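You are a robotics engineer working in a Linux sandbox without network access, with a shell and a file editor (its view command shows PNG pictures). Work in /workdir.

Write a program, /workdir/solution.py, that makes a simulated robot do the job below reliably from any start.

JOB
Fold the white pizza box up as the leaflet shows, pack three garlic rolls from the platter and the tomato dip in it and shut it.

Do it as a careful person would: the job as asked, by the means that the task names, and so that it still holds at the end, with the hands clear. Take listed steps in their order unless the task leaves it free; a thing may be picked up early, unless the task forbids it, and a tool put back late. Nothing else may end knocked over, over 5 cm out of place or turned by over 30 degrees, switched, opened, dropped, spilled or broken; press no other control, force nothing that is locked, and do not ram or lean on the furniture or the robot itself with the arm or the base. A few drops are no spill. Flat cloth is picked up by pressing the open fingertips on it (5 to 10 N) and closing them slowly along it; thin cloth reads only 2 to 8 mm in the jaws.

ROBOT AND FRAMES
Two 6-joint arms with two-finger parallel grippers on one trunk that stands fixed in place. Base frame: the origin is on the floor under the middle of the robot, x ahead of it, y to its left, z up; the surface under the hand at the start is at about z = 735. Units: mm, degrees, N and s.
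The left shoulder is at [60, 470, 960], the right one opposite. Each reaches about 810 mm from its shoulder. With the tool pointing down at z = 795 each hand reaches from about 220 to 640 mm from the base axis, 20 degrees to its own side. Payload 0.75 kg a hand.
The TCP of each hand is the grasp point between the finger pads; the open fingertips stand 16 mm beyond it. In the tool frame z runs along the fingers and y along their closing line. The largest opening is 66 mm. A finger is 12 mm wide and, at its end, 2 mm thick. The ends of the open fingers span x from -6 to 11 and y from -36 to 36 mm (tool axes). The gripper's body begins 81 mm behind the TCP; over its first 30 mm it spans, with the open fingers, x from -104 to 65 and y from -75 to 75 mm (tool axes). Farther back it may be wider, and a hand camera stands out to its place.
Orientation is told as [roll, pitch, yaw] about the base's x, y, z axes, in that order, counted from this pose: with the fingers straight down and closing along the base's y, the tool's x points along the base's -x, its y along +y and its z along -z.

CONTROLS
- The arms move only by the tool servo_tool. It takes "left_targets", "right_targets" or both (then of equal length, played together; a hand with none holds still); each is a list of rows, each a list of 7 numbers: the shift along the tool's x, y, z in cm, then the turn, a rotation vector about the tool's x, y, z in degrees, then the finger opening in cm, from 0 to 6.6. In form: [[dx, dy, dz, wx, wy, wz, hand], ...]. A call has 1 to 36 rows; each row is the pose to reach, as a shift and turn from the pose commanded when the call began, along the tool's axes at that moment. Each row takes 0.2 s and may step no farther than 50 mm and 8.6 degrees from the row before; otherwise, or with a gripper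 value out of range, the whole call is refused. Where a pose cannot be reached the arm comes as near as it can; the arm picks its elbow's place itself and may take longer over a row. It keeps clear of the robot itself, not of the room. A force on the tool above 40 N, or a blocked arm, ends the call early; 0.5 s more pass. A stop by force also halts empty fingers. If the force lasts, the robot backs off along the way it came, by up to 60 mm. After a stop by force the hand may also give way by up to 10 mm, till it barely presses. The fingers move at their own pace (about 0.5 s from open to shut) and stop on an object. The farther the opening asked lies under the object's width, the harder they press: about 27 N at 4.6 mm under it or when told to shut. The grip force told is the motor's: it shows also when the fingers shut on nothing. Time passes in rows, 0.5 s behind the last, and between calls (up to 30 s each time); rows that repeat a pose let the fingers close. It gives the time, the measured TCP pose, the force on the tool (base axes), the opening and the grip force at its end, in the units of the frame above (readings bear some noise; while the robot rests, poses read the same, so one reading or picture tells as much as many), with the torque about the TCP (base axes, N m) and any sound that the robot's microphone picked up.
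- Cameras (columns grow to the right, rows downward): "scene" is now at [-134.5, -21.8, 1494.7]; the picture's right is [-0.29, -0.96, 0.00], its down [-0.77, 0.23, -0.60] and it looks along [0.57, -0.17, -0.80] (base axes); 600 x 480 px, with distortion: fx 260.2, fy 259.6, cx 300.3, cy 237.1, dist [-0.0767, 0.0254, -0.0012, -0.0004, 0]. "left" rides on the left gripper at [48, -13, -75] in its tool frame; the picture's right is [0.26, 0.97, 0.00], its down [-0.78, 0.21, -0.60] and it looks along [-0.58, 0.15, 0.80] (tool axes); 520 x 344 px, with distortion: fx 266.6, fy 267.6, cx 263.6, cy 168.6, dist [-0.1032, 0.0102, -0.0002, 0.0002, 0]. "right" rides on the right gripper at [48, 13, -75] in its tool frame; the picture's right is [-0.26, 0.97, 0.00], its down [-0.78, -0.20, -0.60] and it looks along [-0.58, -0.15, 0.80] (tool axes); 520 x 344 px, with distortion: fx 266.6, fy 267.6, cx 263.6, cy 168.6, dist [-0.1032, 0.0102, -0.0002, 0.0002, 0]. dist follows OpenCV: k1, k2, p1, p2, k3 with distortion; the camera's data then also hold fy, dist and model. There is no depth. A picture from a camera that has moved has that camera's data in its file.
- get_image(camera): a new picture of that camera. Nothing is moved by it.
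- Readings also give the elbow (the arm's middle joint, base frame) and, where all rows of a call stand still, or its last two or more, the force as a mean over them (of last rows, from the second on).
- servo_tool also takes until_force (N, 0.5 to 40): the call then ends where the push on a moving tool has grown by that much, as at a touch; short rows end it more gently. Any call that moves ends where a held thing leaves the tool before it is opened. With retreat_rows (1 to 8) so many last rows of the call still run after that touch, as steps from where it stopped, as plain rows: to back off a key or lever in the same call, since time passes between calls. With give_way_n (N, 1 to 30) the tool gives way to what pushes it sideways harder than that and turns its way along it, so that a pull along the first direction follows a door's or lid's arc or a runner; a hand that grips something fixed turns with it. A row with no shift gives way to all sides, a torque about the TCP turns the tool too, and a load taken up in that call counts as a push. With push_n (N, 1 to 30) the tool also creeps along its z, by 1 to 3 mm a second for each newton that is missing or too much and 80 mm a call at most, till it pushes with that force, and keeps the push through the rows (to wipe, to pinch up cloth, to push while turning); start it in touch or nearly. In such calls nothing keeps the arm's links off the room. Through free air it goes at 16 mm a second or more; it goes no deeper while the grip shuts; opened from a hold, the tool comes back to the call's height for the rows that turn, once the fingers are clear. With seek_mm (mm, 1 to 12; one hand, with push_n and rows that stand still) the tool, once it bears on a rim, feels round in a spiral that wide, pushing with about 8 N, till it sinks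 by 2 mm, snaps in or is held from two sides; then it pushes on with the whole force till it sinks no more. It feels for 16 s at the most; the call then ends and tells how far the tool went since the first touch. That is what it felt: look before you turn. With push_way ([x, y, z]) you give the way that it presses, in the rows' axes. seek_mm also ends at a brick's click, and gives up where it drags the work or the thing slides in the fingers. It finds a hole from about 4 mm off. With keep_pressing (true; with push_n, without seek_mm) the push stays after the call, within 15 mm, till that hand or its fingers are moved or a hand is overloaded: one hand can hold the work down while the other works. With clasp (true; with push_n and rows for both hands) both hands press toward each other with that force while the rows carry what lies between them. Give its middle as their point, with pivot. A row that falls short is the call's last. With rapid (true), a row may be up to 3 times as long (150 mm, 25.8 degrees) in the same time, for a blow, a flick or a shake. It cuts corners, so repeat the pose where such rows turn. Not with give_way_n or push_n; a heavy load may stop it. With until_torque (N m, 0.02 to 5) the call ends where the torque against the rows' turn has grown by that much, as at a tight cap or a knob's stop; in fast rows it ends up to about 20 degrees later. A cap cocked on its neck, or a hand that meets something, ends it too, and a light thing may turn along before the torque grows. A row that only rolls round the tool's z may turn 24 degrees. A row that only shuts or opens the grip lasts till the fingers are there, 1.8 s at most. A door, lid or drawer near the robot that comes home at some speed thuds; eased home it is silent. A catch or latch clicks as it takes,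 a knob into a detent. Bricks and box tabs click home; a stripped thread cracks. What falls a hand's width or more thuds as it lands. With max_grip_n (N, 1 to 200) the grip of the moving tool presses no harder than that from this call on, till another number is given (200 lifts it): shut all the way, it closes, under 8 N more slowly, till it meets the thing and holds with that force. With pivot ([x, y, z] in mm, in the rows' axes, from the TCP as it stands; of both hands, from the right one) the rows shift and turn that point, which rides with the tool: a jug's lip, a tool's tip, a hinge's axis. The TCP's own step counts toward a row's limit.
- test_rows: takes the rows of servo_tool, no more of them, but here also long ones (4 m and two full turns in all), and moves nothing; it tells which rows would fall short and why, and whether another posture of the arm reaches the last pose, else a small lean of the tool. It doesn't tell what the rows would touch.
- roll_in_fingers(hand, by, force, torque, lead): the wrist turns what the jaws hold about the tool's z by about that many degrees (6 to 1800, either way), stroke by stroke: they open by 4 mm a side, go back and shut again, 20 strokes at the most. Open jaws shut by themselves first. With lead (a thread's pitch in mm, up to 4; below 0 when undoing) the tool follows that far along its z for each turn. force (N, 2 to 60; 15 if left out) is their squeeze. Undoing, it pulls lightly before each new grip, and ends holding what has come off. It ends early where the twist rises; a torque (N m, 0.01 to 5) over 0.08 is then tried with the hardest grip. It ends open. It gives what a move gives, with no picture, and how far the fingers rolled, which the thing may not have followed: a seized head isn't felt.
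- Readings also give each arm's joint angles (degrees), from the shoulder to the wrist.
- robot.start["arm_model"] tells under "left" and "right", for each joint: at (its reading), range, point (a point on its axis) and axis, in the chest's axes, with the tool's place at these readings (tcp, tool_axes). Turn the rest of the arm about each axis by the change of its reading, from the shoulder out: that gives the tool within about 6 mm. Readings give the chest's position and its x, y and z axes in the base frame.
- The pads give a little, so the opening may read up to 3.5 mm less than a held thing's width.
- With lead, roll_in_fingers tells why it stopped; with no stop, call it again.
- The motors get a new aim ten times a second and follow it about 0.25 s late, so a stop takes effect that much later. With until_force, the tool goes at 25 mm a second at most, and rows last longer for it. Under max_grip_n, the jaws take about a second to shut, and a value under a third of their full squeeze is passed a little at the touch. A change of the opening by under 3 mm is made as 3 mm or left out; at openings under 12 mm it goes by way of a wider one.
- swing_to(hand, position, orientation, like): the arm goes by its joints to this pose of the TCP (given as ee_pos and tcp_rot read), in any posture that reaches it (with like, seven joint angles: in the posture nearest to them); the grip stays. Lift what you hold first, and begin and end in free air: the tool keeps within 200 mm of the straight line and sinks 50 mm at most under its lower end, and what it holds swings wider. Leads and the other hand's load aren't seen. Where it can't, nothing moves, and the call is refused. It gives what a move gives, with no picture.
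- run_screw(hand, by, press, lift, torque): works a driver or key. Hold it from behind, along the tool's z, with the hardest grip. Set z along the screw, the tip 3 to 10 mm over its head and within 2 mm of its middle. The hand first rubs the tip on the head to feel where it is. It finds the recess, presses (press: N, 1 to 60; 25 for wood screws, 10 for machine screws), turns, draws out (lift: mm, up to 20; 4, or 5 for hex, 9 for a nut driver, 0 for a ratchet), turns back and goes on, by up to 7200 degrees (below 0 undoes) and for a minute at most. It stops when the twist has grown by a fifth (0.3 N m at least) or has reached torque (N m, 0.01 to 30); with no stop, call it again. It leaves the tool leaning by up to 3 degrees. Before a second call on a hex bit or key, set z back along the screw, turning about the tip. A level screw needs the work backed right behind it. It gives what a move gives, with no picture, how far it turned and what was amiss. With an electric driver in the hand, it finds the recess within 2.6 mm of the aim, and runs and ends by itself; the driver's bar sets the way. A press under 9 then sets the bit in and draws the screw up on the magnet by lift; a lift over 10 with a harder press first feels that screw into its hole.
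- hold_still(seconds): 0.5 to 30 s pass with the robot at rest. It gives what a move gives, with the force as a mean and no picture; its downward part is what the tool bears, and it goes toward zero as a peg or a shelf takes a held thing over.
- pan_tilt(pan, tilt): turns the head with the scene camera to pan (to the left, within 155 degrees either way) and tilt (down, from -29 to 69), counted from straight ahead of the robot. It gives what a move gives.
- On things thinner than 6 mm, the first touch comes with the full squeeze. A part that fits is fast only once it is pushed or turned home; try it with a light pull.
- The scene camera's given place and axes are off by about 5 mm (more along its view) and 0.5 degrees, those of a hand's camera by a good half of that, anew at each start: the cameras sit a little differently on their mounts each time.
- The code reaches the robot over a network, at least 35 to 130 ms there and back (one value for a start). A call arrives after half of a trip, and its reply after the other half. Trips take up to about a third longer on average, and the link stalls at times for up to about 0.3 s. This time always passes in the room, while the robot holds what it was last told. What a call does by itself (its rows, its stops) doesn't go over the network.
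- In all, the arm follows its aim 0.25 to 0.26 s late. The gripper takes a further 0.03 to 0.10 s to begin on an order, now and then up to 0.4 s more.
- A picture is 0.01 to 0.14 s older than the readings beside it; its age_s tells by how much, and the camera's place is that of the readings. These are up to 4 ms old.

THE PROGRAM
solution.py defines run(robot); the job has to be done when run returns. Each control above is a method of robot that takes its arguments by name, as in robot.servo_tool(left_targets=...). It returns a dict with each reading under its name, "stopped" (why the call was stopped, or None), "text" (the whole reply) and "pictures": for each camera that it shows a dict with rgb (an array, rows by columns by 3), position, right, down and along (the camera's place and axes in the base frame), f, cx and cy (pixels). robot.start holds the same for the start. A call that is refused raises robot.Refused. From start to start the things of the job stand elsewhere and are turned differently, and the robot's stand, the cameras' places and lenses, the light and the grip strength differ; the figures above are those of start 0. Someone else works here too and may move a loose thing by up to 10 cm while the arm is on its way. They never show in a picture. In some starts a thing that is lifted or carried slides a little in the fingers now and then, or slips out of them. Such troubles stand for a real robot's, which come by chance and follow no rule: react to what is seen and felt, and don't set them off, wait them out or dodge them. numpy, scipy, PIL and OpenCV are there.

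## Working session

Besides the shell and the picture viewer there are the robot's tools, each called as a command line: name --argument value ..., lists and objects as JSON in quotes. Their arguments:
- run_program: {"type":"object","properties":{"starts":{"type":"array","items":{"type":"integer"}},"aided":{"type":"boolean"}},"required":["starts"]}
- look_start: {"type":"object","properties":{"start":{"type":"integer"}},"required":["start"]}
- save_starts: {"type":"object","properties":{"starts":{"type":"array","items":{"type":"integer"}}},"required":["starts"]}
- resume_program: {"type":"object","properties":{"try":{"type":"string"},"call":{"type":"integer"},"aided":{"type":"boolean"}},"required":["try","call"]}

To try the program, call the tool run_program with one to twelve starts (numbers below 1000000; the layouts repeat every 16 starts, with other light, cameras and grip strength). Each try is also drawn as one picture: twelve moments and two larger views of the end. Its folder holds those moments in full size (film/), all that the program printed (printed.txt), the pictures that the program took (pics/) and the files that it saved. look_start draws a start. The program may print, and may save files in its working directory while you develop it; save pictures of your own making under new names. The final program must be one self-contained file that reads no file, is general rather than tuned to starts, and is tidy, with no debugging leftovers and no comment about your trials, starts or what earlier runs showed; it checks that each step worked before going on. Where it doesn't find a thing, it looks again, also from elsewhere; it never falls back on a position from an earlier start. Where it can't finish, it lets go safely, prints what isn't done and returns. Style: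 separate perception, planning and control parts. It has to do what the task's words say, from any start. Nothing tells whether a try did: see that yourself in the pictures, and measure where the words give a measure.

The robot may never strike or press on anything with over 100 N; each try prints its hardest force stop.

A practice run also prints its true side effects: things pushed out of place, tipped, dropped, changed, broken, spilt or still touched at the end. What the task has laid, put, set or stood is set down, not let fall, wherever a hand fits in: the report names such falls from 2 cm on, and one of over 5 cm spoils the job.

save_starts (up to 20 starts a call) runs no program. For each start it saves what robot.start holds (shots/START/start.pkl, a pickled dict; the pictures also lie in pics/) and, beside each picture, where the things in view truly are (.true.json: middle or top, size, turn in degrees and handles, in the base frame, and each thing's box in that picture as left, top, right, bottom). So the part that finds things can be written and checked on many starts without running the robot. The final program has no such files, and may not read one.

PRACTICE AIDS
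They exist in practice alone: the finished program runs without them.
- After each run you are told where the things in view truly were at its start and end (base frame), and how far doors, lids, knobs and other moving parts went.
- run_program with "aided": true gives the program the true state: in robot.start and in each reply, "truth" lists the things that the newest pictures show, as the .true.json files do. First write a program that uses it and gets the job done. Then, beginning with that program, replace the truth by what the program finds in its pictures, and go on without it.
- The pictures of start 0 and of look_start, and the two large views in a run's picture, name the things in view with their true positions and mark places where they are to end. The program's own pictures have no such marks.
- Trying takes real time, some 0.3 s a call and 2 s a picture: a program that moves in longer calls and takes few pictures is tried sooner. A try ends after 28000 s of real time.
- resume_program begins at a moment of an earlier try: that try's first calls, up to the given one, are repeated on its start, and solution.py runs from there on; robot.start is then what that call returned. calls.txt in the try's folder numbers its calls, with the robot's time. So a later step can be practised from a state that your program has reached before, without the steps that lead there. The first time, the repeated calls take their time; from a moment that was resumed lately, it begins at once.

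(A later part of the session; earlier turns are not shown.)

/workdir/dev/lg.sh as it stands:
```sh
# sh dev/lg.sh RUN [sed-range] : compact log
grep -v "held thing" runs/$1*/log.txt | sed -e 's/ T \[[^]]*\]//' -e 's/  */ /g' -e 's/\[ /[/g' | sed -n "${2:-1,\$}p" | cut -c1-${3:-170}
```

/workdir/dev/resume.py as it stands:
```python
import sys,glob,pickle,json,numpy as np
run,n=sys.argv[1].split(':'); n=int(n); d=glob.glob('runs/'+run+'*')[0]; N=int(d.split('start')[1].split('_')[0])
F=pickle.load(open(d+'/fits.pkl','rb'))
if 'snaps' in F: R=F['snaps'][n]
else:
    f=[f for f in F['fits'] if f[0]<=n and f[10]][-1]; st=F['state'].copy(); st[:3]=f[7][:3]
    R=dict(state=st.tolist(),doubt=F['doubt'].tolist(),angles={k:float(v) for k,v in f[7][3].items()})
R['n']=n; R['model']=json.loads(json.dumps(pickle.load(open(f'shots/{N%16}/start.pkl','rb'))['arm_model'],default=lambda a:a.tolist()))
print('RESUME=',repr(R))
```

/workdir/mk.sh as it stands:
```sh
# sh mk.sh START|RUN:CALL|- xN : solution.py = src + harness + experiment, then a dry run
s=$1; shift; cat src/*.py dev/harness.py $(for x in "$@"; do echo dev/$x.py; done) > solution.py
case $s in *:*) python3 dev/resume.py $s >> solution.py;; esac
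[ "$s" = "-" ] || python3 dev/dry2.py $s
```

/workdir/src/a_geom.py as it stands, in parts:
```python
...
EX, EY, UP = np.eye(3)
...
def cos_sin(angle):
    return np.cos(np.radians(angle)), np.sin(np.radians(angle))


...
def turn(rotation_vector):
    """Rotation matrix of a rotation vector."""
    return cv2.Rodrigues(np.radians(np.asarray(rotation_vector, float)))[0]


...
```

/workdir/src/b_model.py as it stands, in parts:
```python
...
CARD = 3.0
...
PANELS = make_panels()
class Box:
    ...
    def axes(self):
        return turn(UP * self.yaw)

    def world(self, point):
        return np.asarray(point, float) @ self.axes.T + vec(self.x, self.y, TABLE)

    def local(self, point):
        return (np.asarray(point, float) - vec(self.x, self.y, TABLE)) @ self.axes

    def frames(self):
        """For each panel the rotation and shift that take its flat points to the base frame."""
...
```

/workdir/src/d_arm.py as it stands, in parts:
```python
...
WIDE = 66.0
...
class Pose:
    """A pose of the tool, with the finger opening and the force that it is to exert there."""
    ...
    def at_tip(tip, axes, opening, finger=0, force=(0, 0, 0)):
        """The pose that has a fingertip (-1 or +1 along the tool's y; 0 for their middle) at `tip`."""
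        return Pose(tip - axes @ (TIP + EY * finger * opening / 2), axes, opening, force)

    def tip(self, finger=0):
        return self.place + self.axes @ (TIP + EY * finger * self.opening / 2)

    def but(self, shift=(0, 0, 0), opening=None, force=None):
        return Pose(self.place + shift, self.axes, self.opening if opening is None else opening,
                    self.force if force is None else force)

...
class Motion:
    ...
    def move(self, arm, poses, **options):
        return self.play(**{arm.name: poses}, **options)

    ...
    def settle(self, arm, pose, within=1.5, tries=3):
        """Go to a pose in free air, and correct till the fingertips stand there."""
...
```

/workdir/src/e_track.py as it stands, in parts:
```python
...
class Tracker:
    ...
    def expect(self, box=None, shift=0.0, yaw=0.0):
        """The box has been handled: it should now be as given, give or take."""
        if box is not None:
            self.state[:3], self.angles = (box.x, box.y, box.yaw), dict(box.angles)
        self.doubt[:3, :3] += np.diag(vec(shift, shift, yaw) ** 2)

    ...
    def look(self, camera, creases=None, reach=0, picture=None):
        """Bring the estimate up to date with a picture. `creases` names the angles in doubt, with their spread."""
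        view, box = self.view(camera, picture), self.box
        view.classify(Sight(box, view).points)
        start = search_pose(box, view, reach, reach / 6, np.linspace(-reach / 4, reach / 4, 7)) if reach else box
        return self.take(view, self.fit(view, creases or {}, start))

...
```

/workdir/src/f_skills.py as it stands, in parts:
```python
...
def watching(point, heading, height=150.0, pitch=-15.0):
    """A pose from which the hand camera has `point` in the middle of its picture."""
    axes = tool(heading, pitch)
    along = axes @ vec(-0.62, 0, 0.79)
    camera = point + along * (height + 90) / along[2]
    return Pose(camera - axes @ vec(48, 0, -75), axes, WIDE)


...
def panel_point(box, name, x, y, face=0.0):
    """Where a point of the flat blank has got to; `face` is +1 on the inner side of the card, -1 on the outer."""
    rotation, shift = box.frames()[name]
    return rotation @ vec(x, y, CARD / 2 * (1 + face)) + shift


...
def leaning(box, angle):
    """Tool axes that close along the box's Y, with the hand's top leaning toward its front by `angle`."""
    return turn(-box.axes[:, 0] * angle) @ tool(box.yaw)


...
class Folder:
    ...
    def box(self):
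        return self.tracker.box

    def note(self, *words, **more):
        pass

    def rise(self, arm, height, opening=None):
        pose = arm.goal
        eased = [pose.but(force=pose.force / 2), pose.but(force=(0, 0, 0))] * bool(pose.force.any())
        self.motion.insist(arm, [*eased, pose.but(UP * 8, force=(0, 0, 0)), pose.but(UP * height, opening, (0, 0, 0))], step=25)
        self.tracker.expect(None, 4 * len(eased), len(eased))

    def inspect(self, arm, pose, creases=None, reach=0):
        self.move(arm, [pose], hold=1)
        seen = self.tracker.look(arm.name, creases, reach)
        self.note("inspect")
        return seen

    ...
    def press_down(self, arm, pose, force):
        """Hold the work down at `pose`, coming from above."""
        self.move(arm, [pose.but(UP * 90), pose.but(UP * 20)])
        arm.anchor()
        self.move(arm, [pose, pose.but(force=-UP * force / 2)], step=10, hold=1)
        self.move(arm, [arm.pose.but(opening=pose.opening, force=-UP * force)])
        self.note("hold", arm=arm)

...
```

resume_program --try "027_start4" --call 222 --aided true

```text
start 4: the program ran to its end; ended at 477 s after 31 calls; force stops 1, the hardest at 42 N; side effects: none; picture: runs/028_start4/film.png
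truly, at the start (base frame, mm): white pizza box middle [407.0, 173.0, 736.0], turned -178.0 degrees; garlic roll middle [378.0, -264.0, 760.0], turned -163.0 degrees; white pizza box inside top [407.0, 172.0, 738.0], turned -178.0 degrees; garlic roll middle [452.0, -295.0, 760.0], turned -123.0 degrees; garlic roll middle [305.0, -233.0, 760.0], turned 157.0 degrees; tomato dip middle [525.0, -326.0, 760.0], turned -113.0 degrees; white pizza box right back ear middle [303.0, 62.0, 736.0], turned to 0.0 degrees (shut 90.0, open 0.0); white pizza box back wall middle [411.0, 65.0, 736.0], turned to -0.0 degrees (shut 90.0, open 0.0); white pizza box right lid wing middle [318.0, -45.0, 736.0], turned to 0.0 degrees (shut 90.0, open 0.0); white pizza box lid middle [415.0, -38.0, 736.0], turned to 0.0 degrees (shut 90.0, open 0.0); white pizza box right side middle [299.0, 169.0, 736.0], turned to -0.0 degrees (shut 90.0, open 0.0); platter middle [415.0, -280.0, 741.0], turned -113.0 degrees; white pizza box left back ear middle [519.0, 70.0, 736.0], turned to 0.0 degrees (shut 90.0, open 0.0); white pizza box left lid wing middle [513.0, -37.0, 736.0], turned to 0.0 degrees (shut 90.0, open 0.0); white pizza box lid flap middle [419.0, -136.0, 736.0], turned to 0.0 degrees (shut 90.0, open 0.0); white pizza box left side middle [515.0, 178.0, 736.0], turned to -0.0 degrees (shut 90.0, open 0.0)
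truly, at the end (base frame, mm): white pizza box middle [382.0, 170.0, 737.0], turned -177.0 degrees; garlic roll middle [378.0, -264.0, 760.0], turned -163.0 degrees; white pizza box inside top [382.0, 168.0, 738.0], turned -177.0 degrees; garlic roll middle [452.0, -295.0, 760.0], turned -123.0 degrees; garlic roll middle [305.0, -233.0, 760.0], turned 157.0 degrees; tomato dip middle [525.0, -326.0, 760.0], turned -113.0 degrees; white pizza box left back ear middle [440.0, 91.0, 765.0], turned to 82.6 degrees (shut 90.0, open 0.0); white pizza box inner wall middle [377.0, 269.0, 802.0], turned to 70.7 degrees (shut 90.0, open 0.0); white pizza box right back ear middle [331.0, 84.0, 766.0], turned to 80.4 degrees (shut 90.0, open 0.0); white pizza box right front ear middle [322.0, 248.0, 766.0], turned to 84.0 degrees (shut 90.0, open 0.0); white pizza box back wall middle [388.0, 62.0, 737.0], turned to -0.0 degrees (shut 90.0, open 0.0); white pizza box wall top middle [376.0, 286.0, 781.0], turned to 13.4 degrees (shut 90.0, open 0.0); white pizza box left side middle [465.0, 174.0, 763.0], turned to 86.4 degrees (shut 90.0, open 0.0); white pizza box right side middle [297.0, 165.0, 763.0], turned to 83.2 degrees (shut 90.0, open 0.0); white pizza box front wall middle [377.0, 268.0, 757.0], turned to 51.0 degrees (shut 90.0, open 0.0); white pizza box left front ear middle [432.0, 253.0, 765.0], turned to 84.4 degrees (shut 90.0, open 0.0)
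truly, parts that move: white pizza box right back ear turns from 90 (shut) to 0 (open) degrees: 0 at the start, -18.8 to 156.9 on the way, 80.4 at the end; white pizza box back wall turns from 90 (shut) to 0 (open) degrees: -0 at the start, -0.5 to 0.1 on the way, -0 at the end; white pizza box right lid wing turns from 90 (shut) to 0 (open) degrees: 0 at the start, 0 to 0.1 on the way, 0.1 at the end; white pizza box lid turns from 90 (shut) to 0 (open) degrees: 0 at the start, -0.1 to 0.6 on the way, 0 at the end; white pizza box right side turns from 90 (shut) to 0 (open) degrees: -0 at the start, -0 to 145.6 on the way, 83.2 at the end; white pizza box left back ear turns from 90 (shut) to 0 (open) degrees: 0 at the start, -28 to 155.8 on the way, 82.6 at the end; white pizza box left lid wing turns from 90 (shut) to 0 (open) degrees: 0 at the start, 0 to 0.1 on the way, 0.1 at the end; white pizza box lid flap turns from 90 (shut) to 0 (open) degrees: 0 at the start, 0 to 0.4 on the way, 0.4 at the end
253 476s inspect fit 36 0.33 REJECTED est (377,174,4) F=90 T=90 I=90 Sf=90 Eff=90 Ebf=83 Sn=90 Efn=90 Ebn=82 FIX F FIX T FIX I FIX Eff FIX Sn FIX Efn | (382,170,3) F=51 T=13 I=71 Sf=86 Eff=84 Ebf=83 Sn=83 Efn=84 Ebn=80
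```

```bash
cd /workdir && sh dev/lg.sh 028
```

```text
224 434s inspect fit 126 0.76 est (378,176,4) I=29 Sf=83 Eff=79 Ebf=83 Sn=79 Efn=82 Ebn=82 | (382,172,3) I=29 Sf=83 Eff=82 Ebf=83 Sn=80 Efn=84 Ebn=80
227 440s hold tip [-4 -45 3] F [9 14 23] g 0/25 | (382,172,3) I=29 Sf=83 Eff=82 Ebf=83 Sn=80 Efn=84 Ebn=80
228 440s held fit 108 0.68 est (377,174,4) I=29 Sf=83 Eff=79 Ebf=83 Sn=79 Efn=82 Ebn=82 | (382,172,3) I=29 Sf=83 Eff=82 Ebf=83 Sn=80 Efn=84 Ebn=80
231 446s front tip [-10 187 11] F [3 0 -3] g 0/24 | (382,171,3) I=29 Sf=83 Eff=82 Ebf=83 Sn=80 Efn=84 Ebn=80
232 447s front tip [-9 181 18] F [1 4 -2] g 0/24 | (382,171,3) T=2 I=36 Sf=83 Eff=82 Ebf=83 Sn=80 Efn=84 Ebn=80
233 448s front tip [-8 168 31] F [2 3 -1] g 0/24 | (382,171,3) T=6 I=52 Sf=83 Eff=82 Ebf=83 Sn=80 Efn=84 Ebn=80
234 449s front tip [-9 157 46] F [3 2 -2] g 0/24 | (382,171,3) F=9 T=8 I=54 Sf=83 Eff=82 Ebf=83 Sn=80 Efn=84 Ebn=80
235 451s front tip [-12 152 55] F [0 2 -1] g 14/0 | (382,171,3) F=18 T=10 I=56 Sf=83 Eff=82 Ebf=83 Sn=80 Efn=84 Ebn=80
236 452s front tip [-8 143 62] F [-1 2 -2] g 32/0 | (382,171,3) F=31 T=10 I=59 Sf=83 Eff=82 Ebf=83 Sn=80 Efn=84 Ebn=80
237 453s front tip [-7 131 65] F [-1 1 -1] g 48/0 | (382,171,3) F=41 T=11 I=63 Sf=83 Eff=82 Ebf=83 Sn=80 Efn=84 Ebn=80
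238 455s front tip [-6 116 62] F [-1 2 4] g 56/0 | (382,171,3) F=50 T=12 I=70 Sf=83 Eff=82 Ebf=83 Sn=80 Efn=84 Ebn=80
239 457s front tip [-6 100 59] F [-2 2 3] g 53/0 | (382,170,3) F=59 T=12 I=78 Sf=82 Eff=83 Ebf=83 Sn=80 Efn=84 Ebn=80
240 458s front tip [-5 78 57] F [-2 4 5] g 44/2 | (382,170,3) F=76 T=9 I=81 Sf=81 Eff=87 Ebf=83 Sn=80 Efn=86 Ebn=80
241 459s front tip [-4 69 55] F [-1 1 0] g 44/0 | (381,170,3) F=86 T=10 I=80 Sf=81 Eff=89 Ebf=83 Sn=80 Efn=89 Ebn=80
242 460s front tip [-3 66 50] F [-1 1 3] g 41/0 | (381,170,3) F=91 T=10 I=88 Sf=81 Eff=91 Ebf=83 Sn=80 Efn=91 Ebn=80
243 461s front tip [-3 66 47] F [-7 5 12] g 38/1 | (381,170,3) F=91 T=9 I=97 Sf=81 Eff=92 Ebf=83 Sn=80 Efn=91 Ebn=80
244 463s front tip [-2 67 43] F [-8 6 16] g 36/4 | (381,170,3) F=91 T=12 I=102 Sf=81 Eff=91 Ebf=83 Sn=81 Efn=91 Ebn=80
245 464s front tip [-2 68 41] F [-12 10 24] g 32/28 | (382,170,3) F=90 T=12 I=109 Sf=82 Eff=90 Ebf=83 Sn=82 Efn=90 Ebn=80
246 466s front tip [-2 70 39] F [-13 8 28] g 28/30 | (382,170,3) F=90 T=17 I=113 Sf=83 Eff=91 Ebf=83 Sn=83 Efn=91 Ebn=80
247 467s front tip [-1 72 37] F [-10 2 27] g 24/30 | (382,170,3) F=90 T=21 I=118 Sf=84 Eff=90 Ebf=83 Sn=84 Efn=90 Ebn=80
248 470s shut tip [-1 75 35] F [-7 3 23] g 18/24 | (382,170,3) F=90 T=32 I=120 Sf=86 Eff=90 Ebf=83 Sn=86 Efn=90 Ebn=80
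249 471s open tip [0 78 27] F [-1 -3 3] g 31/2 | (382,170,3) F=90 T=29 I=124 Sf=87 Eff=90 Ebf=83 Sn=87 Efn=90 Ebn=80
251 475s done tip [2 85 127] F [-1 0 -3] g 66/0 | (382,170,3) F=51 T=13 I=71 Sf=86 Eff=84 Ebf=83 Sn=83 Efn=84 Ebn=80
253 476s inspect fit 36 0.33 REJECTED est (377,174,4) F=90 T=90 I=90 Sf=90 Eff=90 Ebf=83 Sn=90 Efn=90 Ebn=82 FIX F FIX T FIX I FIX Eff FIX Sn FIX Efn | (382,170,3) F=51 T
```

```bash
cd /workdir
cat > dev/x5.py <<'E'
def hem_point(box,F,T,I,s,x=0):
    b=box.but({'front':F,'top':T,'inner':I}); return panel_point(b,'inner',x,141+s,-1),b.frames()['inner'][0]
def front_try(D,s0=8):
    arm=D.left
    D.inspect(arm, watching(D.box.world((0, 110, 0)), D.box.yaw - 20, 130, -20), reach=12); box=D.box
    D.press_down(D.right, Pose.at_tip(box.world((0, -47, CARD + 1)), turn(-box.axes[:, 1] * 5) @ leaning(box, -36), 0), 26)
    D.tracker.expect(None, 3, 1); D.tracker.look("left"); box=D.box; i0=box.angles['inner']
    ey,ez=141+52*cos_sin(i0)[0],52*cos_sin(i0)[1]
    entry=[Pose.at_tip(box.world((0,y,z)),leaning(box,42),0) for y,z in ((ey+22,8),(ey-4,8),(ey-9,16))]
    D.move(arm,[entry[0].but(UP*90),entry[0].but(UP*12)]); D.settle(arm,entry[0],2.0,2)
    def go(p,tag):
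        D.move(arm,[p],step=6,swing=4,max_grip_n=200); D.note(tag+' want %s'%box.local(p.tip()).round()[1:])
    for p in entry[1:]: go(p,'entry')
    for F,dI,s in ((3,12,38),(12,18,38),(24,21,35),(37,22,30),(52,22,24),(67,20,18),(80,17,12),(90,15,s0)):
        p,R=hem_point(box,F,7,i0+dI,s); go(Pose.at_tip(p+box.axes[:,1]*1.5,leaning(box,38),0,0,R[:,2]*4),'raise')
    for T,dI,s,N,lean in ((12,24,s0,14,36),(22,28,s0,22,34),(35,28,s0+1,22,30),(50,26,s0+3,18,25),(65,26,s0+6,16,20),(80,26,s0+10,14,14),(86,22,26,10,6),(86,22,33,8,0)):
        p,R=hem_point(box,90,T,i0+dI,s); go(Pose.at_tip(p,leaning(box,lean),0,0,R[:,2]*N+R[:,1]*N*.3),'top')
    B=p
    for lean,g in ((-8,0),(-8,20),(-6,40),(-3,56)): D.move(arm,[Pose.at_tip(B,leaning(box,lean),g,-1,-UP*7)],swing=4)
    D.note('opened')
    D.move(arm,[Pose.at_tip(B,leaning(box,12),56,-1,-UP*7)],swing=4); D.note('A down')
    for hem,a in ((112,36),(124,31),(136,28),(148,25),(160,22),(170,20),(180,19)):
        b=box.but({'front':90,'top':86,'inner':hem-86}); i,o=panel_point(b,'inner',0,141+35,-1),panel_point(b,'front',0,81.3+a,-1)
        ac=box.local(i)-box.local(o); lean=np.degrees(np.arctan2(ac[2],-ac[1])) if hem<150 else 0
        p=Pose.at_tip((i+o)/2,leaning(box,lean),np.linalg.norm(ac),0,-UP*6-box.axes[:,1]*3); go(p,'close')
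    D.move(arm,[p.but(opening=0)],hold=4); D.note('shut')
    D.move(arm,[p.but(opening=30,force=(0,0,0))],hold=2); D.note('open')
    D.rise(arm,100,WIDE); D.rise(D.right,110); D.note('done')
    D.tracker.expect(box.but({"front": 90, "top": 90, "inner": 90, **{n: 90 for n in PANELS if "side" in n or "front ear" in n}}), 4, 2)
    D.inspect(arm, watching(box.world((0, 40, 0)), box.yaw, 150, -25), reach=12)
E
cat > dev/x4.py <<'E'
@guarded
def run(D):
    D.only=['front','top','inner','far side','near side','far front ear','near front ear']; front_try(D)
E
sh mk.sh 027_start4:222 x5 x4 2>&1 | grep -v "table"
```

```text
  !! 42 [('front_try', 1254), ('inspect', 949)] {'hands': 14}
dry ok 42 calls
```

resume_program --try "027_start4" --call 222 --aided true

```text
start 4: the program ran to its end; ended at 491 s after 45 calls; force stops 1, the hardest at 42 N; side effects: none; picture: runs/029_start4/film.png
truly, at the start (base frame, mm): white pizza box middle [407.0, 173.0, 736.0], turned -178.0 degrees; garlic roll middle [378.0, -264.0, 760.0], turned -163.0 degrees; white pizza box inside top [407.0, 172.0, 738.0], turned -178.0 degrees; garlic roll middle [452.0, -295.0, 760.0], turned -123.0 degrees; garlic roll middle [305.0, -233.0, 760.0], turned 157.0 degrees; tomato dip middle [525.0, -326.0, 760.0], turned -113.0 degrees; white pizza box right back ear middle [303.0, 62.0, 736.0], turned to 0.0 degrees (shut 90.0, open 0.0); white pizza box back wall middle [411.0, 65.0, 736.0], turned to -0.0 degrees (shut 90.0, open 0.0); white pizza box right lid wing middle [318.0, -45.0, 736.0], turned to 0.0 degrees (shut 90.0, open 0.0); white pizza box lid middle [415.0, -38.0, 736.0], turned to 0.0 degrees (shut 90.0, open 0.0); white pizza box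 right side middle [299.0, 169.0, 736.0], turned to -0.0 degrees (shut 90.0, open 0.0); platter middle [415.0, -280.0, 741.0], turned -113.0 degrees; white pizza box left back ear middle [519.0, 70.0, 736.0], turned to 0.0 degrees (shut 90.0, open 0.0); white pizza box left lid wing middle [513.0, -37.0, 736.0], turned to 0.0 degrees (shut 90.0, open 0.0); white pizza box lid flap middle [419.0, -136.0, 736.0], turned to 0.0 degrees (shut 90.0, open 0.0); white pizza box left side middle [515.0, 178.0, 736.0], turned to -0.0 degrees (shut 90.0, open 0.0)
truly, at the end (base frame, mm): white pizza box middle [382.0, 171.0, 737.0], turned -177.0 degrees; garlic roll middle [378.0, -264.0, 760.0], turned -163.0 degrees; white pizza box inside top [382.0, 169.0, 738.0], turned -177.0 degrees; garlic roll middle [452.0, -295.0, 760.0], turned -123.0 degrees; garlic roll middle [305.0, -233.0, 760.0], turned 157.0 degrees; tomato dip middle [525.0, -326.0, 760.0], turned -113.0 degrees; white pizza box left back ear middle [441.0, 92.0, 765.0], turned to 82.6 degrees (shut 90.0, open 0.0); white pizza box right back ear middle [331.0, 85.0, 766.0], turned to 80.4 degrees (shut 90.0, open 0.0); white pizza box right front ear middle [322.0, 249.0, 766.0], turned to 84.0 degrees (shut 90.0, open 0.0); white pizza box right side middle [298.0, 166.0, 763.0], turned to 83.2 degrees (shut 90.0, open 0.0); white pizza box left side middle [465.0, 175.0, 763.0], turned to 86.5 degrees (shut 90.0, open 0.0); white pizza box back wall middle [388.0, 63.0, 736.0], turned to -0.0 degrees (shut 90.0, open 0.0); white pizza box inner wall middle [375.0, 314.0, 782.0], turned to 58.6 degrees (shut 90.0, open 0.0); white pizza box left front ear middle [432.0, 256.0, 765.0], turned to 81.8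 degrees (shut 90.0, open 0.0); white pizza box front wall middle [377.0, 277.0, 745.0], turned to 19.6 degrees (shut 90.0, open 0.0); white pizza box wall top middle [375.0, 305.0, 755.0], turned to -0.3 degrees (shut 90.0, open 0.0)
truly, parts that move: white pizza box right back ear turns from 90 (shut) to 0 (open) degrees: 0 at the start, 0 to 80.5 on the way, 80.4 at the end; white pizza box back wall turns from 90 (shut) to 0 (open) degrees: -0 at the start, -0 to -0 on the way, -0 at the end; white pizza box right lid wing turns from 90 (shut) to 0 (open) degrees: 0 at the start, 0 to 0.1 on the way, 0.1 at the end; white pizza box lid turns from 90 (shut) to 0 (open) degrees: 0 at the start, 0 to 0 on the way, -0 at the end; white pizza box right side turns from 90 (shut) to 0 (open) degrees: -0 at the start, -0 to 88.9 on the way, 83.2 at the end; white pizza box left back ear turns from 90 (shut) to 0 (open) degrees: 0 at the start, 0 to 82.6 on the way, 82.6 at the end; white pizza box left lid wing turns from 90 (shut) to 0 (open) degrees: 0 at the start, 0 to 0.1 on the way, 0.1 at the end; white pizza box lid flap turns from 90 (shut) to 0 (open) degrees: 0 at the start, 0 to 0.4 on the way, 0.4 at the end
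267 491s inspect fit 39 0.27 REJECTED est (377,174,4) F=90 T=90 I=90 Sf=90 Eff=90 Sn=90 Efn=90 FIX F FIX T FIX I FIX Eff FIX Sn FIX Efn | (382,171,3) F=20 I=59 Sf=86 Eff=82 Sn=83 Efn=84
```

```bash
cd /workdir && sh dev/lg.sh 029
```

```text
224 434s inspect fit 117 0.71 est (378,176,4) I=29 Sf=83 Eff=79 Sn=79 Efn=82 | (382,172,3) I=29 Sf=83 Eff=82 Sn=80 Efn=84
227 440s hold tip [-4 -45 3] F [10 13 23] g 0/25 | (382,172,3) I=29 Sf=83 Eff=82 Sn=80 Efn=84
231 447s entry want [182. 8.] fit 120 0.75 est (377,174,4) I=29 Sf=83 Eff=79 Sn=79 Efn=82 | (382,171,3) I=29 Sf=83 Eff=82 Sn=80 Efn=84
232 448s entry want [177. 16.] tip [-12 180 16] F [1 1 -4] g 0/24 | (382,171,3) T=2 I=34 Sf=83 Eff=82 Sn=80 Efn=84
233 449s raise want [167. 34.] tip [-11 168 36] F [0 2 -2] g 0/24 | (382,171,3) F=7 T=5 I=45 Sf=83 Eff=82 Sn=80 Efn=84
234 450s raise want [158. 49.] tip [-13 159 49] F [1 1 -4] g 0/24 | (382,171,3) F=13 T=7 I=48 Sf=83 Eff=82 Sn=80 Efn=84
235 452s raise want [144. 61.] tip [-7 145 64] F [-2 3 -1] g 0/24 | (381,171,3) F=20 T=9 I=55 Sf=83 Eff=82 Sn=80 Efn=84
236 453s raise want [129. 68.] tip [-5 132 70] F [0 2 -2] g 0/24 | (381,171,3) F=26 T=11 I=61 Sf=83 Eff=82 Sn=80 Efn=84
237 454s raise want [112. 72.] tip [-5 115 75] F [0 2 -1] g 0/24 | (381,171,3) F=30 T=12 I=73 Sf=83 Eff=82 Sn=80 Efn=84
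238 456s raise want [97. 73.] tip [-5 103 73] F [-2 3 2] g 0/24 | (381,170,3) F=35 T=12 I=83 Sf=83 Eff=82 Sn=80 Efn=84
239 457s raise want [85. 70.] tip [-5 92 70] F [-2 3 2] g 0/24 | (381,170,3) F=40 T=12 I=90 Sf=83 Eff=82 Sn=80 Efn=84
240 458s raise want [77. 67.] tip [-4 84 68] F [-2 3 3] g 0/24 | (381,170,3) F=46 T=12 I=95 Sf=83 Eff=82 Sn=80 Efn=84
241 459s top want [73. 66.] tip [-7 76 65] F [0 3 4] g 0/25 | (381,170,3) F=47 T=12 I=101 Sf=83 Eff=82 Sn=80 Efn=86
242 460s top want [71. 64.] tip [-7 71 63] F [0 1 12] g 0/24 | (381,170,3) F=51 T=12 I=102 Sf=83 Eff=86 Sn=80 Efn=92
243 460s top want [68. 61.] tip [-7 71 59] F [1 1 8] g 0/24 | (381,170,3) F=50 T=12 I=108 Sf=88 Eff=89 Sn=86 Efn=96
244 461s top want [65. 57.] tip [-7 72 56] F [-6 3 19] g 0/24 | (381,170,3) F=48 T=12 I=110 Sf=90 Eff=89 Sn=89 Efn=96
 STOP 245 ['go:1236', 'front_try:1241'] row 2 (left hand): the force on the tool passed its limit at 42 N (th
246 464s top want [62. 52.] tip [-6 71 57] F [1 1 2] g 0/25 | (381,170,3) F=48 T=10 I=111 Sf=90 Eff=90 Sn=88 Efn=98
247 465s top want [61. 44.] tip [-10 79 34] F [-2 0 0] g 0/24 | (381,170,3) F=22 I=63 Sf=86 Eff=82 Sn=83 Efn=84
248 466s top want [56. 37.] tip [-7 72 30] F [-1 2 0] g 0/24 | (381,170,3) F=22 I=63 Sf=86 Eff=82 Sn=83 Efn=84
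249 468s top want [51. 32.] tip [-5 65 26] F [-2 2 1] g 0/24 | (381,170,3) F=22 I=63 Sf=86 Eff=82 Sn=83 Efn=84
253 473s opened tip [-6 87 31] F [2 -1 -1] g 56/0 | (381,170,3) F=22 I=63 Sf=86 Eff=82 Sn=83 Efn=84
254 474s A down tip [-7 85 24] F [2 -2 -2] g 56/0 | (381,170,3) F=20 I=59 Sf=86 Eff=82 Sn=83 Efn=84
255 476s close want [62. 40.] tip [-4 64 42] F [-1 1 0] g 42/0 | (381,170,3) F=20 I=59 Sf=86 Eff=82 Sn=83 Efn=84
256 477s close want [64. 34.] tip [-5 65 35] F [-2 2 1] g 39/0 | (381,170,3) F=20 I=59 Sf=86 Eff=82 Sn=83 Efn=84
257 478s close want [66. 30.] tip [-4 67 30] F [-1 2 0] g 34/0 | (381,170,3) F=20 I=59 Sf=86 Eff=82 Sn=83 Efn=84
258 479s close want [69. 26.] tip [-4 69 28] F [-3 2 1] g 29/0 | (381,170,3) F=20 I=59 Sf=86 Eff=82 Sn=83 Efn=84
259 481s close want [72. 23.] tip [-5 74 22] F [2 -2 -2] g 22/0 | (381,170,3) F=20 I=59 Sf=86 Eff=82 Sn=83 Efn=84
260 481s close want [75. 21.] tip [-6 76 20] F [1 -1 -1] g 16/0 | (381,170,3) F=20 I=59 Sf=86 Eff=82 Sn=83 Efn=84
261 482s close want [78. 20.] tip [-6 78 19] F [2 -1 -1] g 9/0 | (381,170,3) F=20 I=59 Sf=86 Eff=82 Sn=83 Efn=84
262 484s shut tip [-7 80 19] F [1 -1 -2] g 0/25 | (381,170,3) F=20 I=59 Sf=86 Eff=82 Sn=83 Efn=84
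263 485s open tip [-4 82 20] F [1 -2 -2] g 30/0 | (381,170,3) F=20 I=59 Sf=86 Eff=82 Sn=83 Efn=84
265 489s done tip [-2 80 124] F [1 0 -2] g 66/0 | (382,171,3) F=20 I=59 Sf=86 Eff=82 Sn=83 Efn=84
267 491s inspect fit 39 0.27 REJECTED est (377,174,4) F=90 T=90 I=90 Sf=90 Eff=90 Sn=90 Efn=90 FIX F FIX T FIX I FIX Eff FIX Sn FIX Efn | (382,171,3) F=20 I=59 Sf=86 Eff=
```

```bash
cd /workdir && wc -l src/*.py dev/*.py && cat mk.sh
```

```text
    54 src/a_geom.py
    86 src/b_model.py
   320 src/c_vision.py
   241 src/d_arm.py
   122 src/e_track.py
   322 src/f_skills.py
    19 dev/base.py
    49 dev/ctl0.py
    47 dev/ctl1.py
    63 dev/dry.py
    22 dev/dry2.py
    28 dev/e1.py
    18 dev/e2.py
    24 dev/e3.py
    30 dev/e4.py
    36 dev/e5.py
     5 dev/e6.py
    17 dev/e7.py
    37 dev/fit0.py
    28 dev/fitk.py
    21 dev/g1.py
    79 dev/harness.py
    28 dev/kin.py
   125 dev/lib.py
    16 dev/mont.py
    19 dev/rect.py
     9 dev/resume.py
    10 dev/t1.py
     8 dev/t2.py
    18 dev/t3.py
    28 dev/t4.py
    21 dev/t5.py
    35 dev/t6.py
    11 dev/t7.py
    18 dev/vis.py
    11 dev/x1.py
     6 dev/x2.py
     3 dev/x3.py
     3 dev/x4.py
    30 dev/x5.py
  2067 total
# sh mk.sh START|RUN:CALL|- xN : solution.py = src + harness + experiment, then a dry run
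s=$1; shift; cat src/*.py dev/harness.py $(for x in "$@"; do echo dev/$x.py; done) > solution.py
case $s in *:*) python3 dev/resume.py $s >> solution.py;; esac
[ "$s" = "-" ] || python3 dev/dry2.py $s
```

```bash
cd /workdir && cat src/a_geom.py src/b_model.py
```

```text
import re

import cv2
import numpy as np
from scipy.linalg import block_diag
from scipy.spatial.transform import Rotation

# ----------------------------------------------------------------------------------------------
# Geometry (mm and degrees throughout)
# ----------------------------------------------------------------------------------------------

TABLE = 735.0
EX, EY, UP = np.eye(3)
HANDS = ("left", "right")
TOOL_DOWN = np.diag([-1.0, 1.0, -1.0])


def vec(*values):
    return np.array(values, float)


def unit(v):
    return np.asarray(v, float) / np.linalg.norm(v)


def cos_sin(angle):
    return np.cos(np.radians(angle)), np.sin(np.radians(angle))


def cross_matrix(v):
    return np.cross(np.eye(3), v)


def turn(rotation_vector):
    """Rotation matrix of a rotation vector."""
    return cv2.Rodrigues(np.radians(np.asarray(rotation_vector, float)))[0]


def turn_of(matrix):
    """Rotation vector of a rotation matrix."""
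    return np.degrees(Rotation.from_matrix(matrix).as_rotvec())


def tool_axes(roll_pitch_yaw):
    return Rotation.from_euler("xyz", roll_pitch_yaw, degrees=True).as_matrix() @ TOOL_DOWN


def tool(heading, pitch=0.0):
    """Tool axes with the hand camera facing `heading` and the fingers pitched that way."""
    return turn(UP * heading) @ turn(-EY * pitch) @ TOOL_DOWN


def wrap(angle):
    return (angle + 180.0) % 360.0 - 180.0


# ----------------------------------------------------------------------------------------------
# The box. Its frame lies on the table under the middle of the floor panel, with Y toward the
# front wall and the lid at -Y. Outlines are those of the flat blank.
# ----------------------------------------------------------------------------------------------

CARD = 3.0


class Panel:
    """A panel of the blank: it hangs on `parent` at the crease through `hinge` and runs along `out`."""

    def __init__(self, parent, hinge, out, outline):
        self.parent = parent
        self.hinge = vec(*hinge, CARD / 2)
        self.out = vec(*out, 0)
        self.axis = np.cross(self.out, UP)
        self.outline = np.array(outline, float)
        if cv2.contourArea(self.outline.astype(np.float32), oriented=True) < 0:
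            self.outline = self.outline[::-1]
        self.length = ((self.outline - self.hinge[:2]) @ self.out[:2]).max()


def mirrored(half):
    return list(half) + [(-x, y) for x, y in reversed(half)]


def make_panels():
    panels = {
        "floor": Panel(None, (0, 0), (1, 0), mirrored([(81.5, -81.5), (81.5, 81.3)])),
        "front": Panel("floor", (0, 81.3), (0, 1), mirrored([(82.6, 81.3), (82.6, 134.1)])),
        "top": Panel("front", (0, 134.1), (0, 1), mirrored([(78.5, 134.1), (78.5, 141)])),
        "inner": Panel("top", (0, 141), (0, 1), mirrored([(78.5, 141), (77, 193), (62, 193), (60, 196), (29, 196), (27, 193)])),
        "back": Panel("floor", (0, -81.5), (0, -1), mirrored([(81.3, -81.5), (81.3, -134.5)])),
        "lid": Panel("back", (0, -134.5), (0, -1), mirrored([(77, -134.5), (77, -287.8)])),
        "flap": Panel("lid", (0, -287.8), (0, -1), mirrored([(72.5, -287.8), (60.5, -331.5)])),
    }
    for s, side in ((1, "far"), (-1, "near")):
        panels[side + " side"] = Panel("floor", (s * 81.5, 0), (s, 0),
                                       [(s * 81.5, -78.3), (s * 135, -78.3), (s * 135, 78.3), (s * 81.5, 78.3)])
        for e, end in ((1, "front"), (-1, "back")):
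            ear = [(84.3, 78.3), (132.7, 78.3), (132.7, 120.5), (123, 137.2), (84.3, 137.2)]
            panels[f"{side} {end} ear"] = Panel(side + " side", (s * 108, e * 78.3), (0, e), [(s * x, e * y) for x, y in ear])
        wing = [(77, -138), (94.5, -148), (110, -166.5), (121.5, -188.5), (121.5, -262.5), (77, -281)]
        panels[side + " wing"] = Panel("lid", (s * 77, -210), (s, 0), [(s * x, y) for x, y in wing])
    return panels


PANELS = make_panels()


class Box:
    """Where the box lies and how far each crease is folded."""

    def __init__(self, x, y, yaw, angles=None):
        self.x, self.y, self.yaw = float(x), float(y), float(yaw)
        self.angles = {name: 0.0 for name in PANELS} if angles is None else dict(angles)

    def copy(self):
        return Box(self.x, self.y, self.yaw, self.angles)

    def but(self, angles):
        return Box(self.x, self.y, self.yaw, {**self.angles, **angles})

    @property
    def axes(self):
        return turn(UP * self.yaw)

    def world(self, point):
        return np.asarray(point, float) @ self.axes.T + vec(self.x, self.y, TABLE)

    def local(self, point):
        return (np.asarray(point, float) - vec(self.x, self.y, TABLE)) @ self.axes

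    def frames(self):
        """For each panel the rotation and shift that take its flat points to the base frame."""
        frames = {}
        for name, panel in PANELS.items():
            if panel.parent is None:
                frames[name] = self.axes, vec(self.x, self.y, TABLE)
            else:
                rotation, shift = frames[panel.parent]
                fold = turn(panel.axis * self.angles[name])
                frames[name] = rotation @ fold, rotation @ (panel.hinge - fold @ panel.hinge) + shift
        return frames
```

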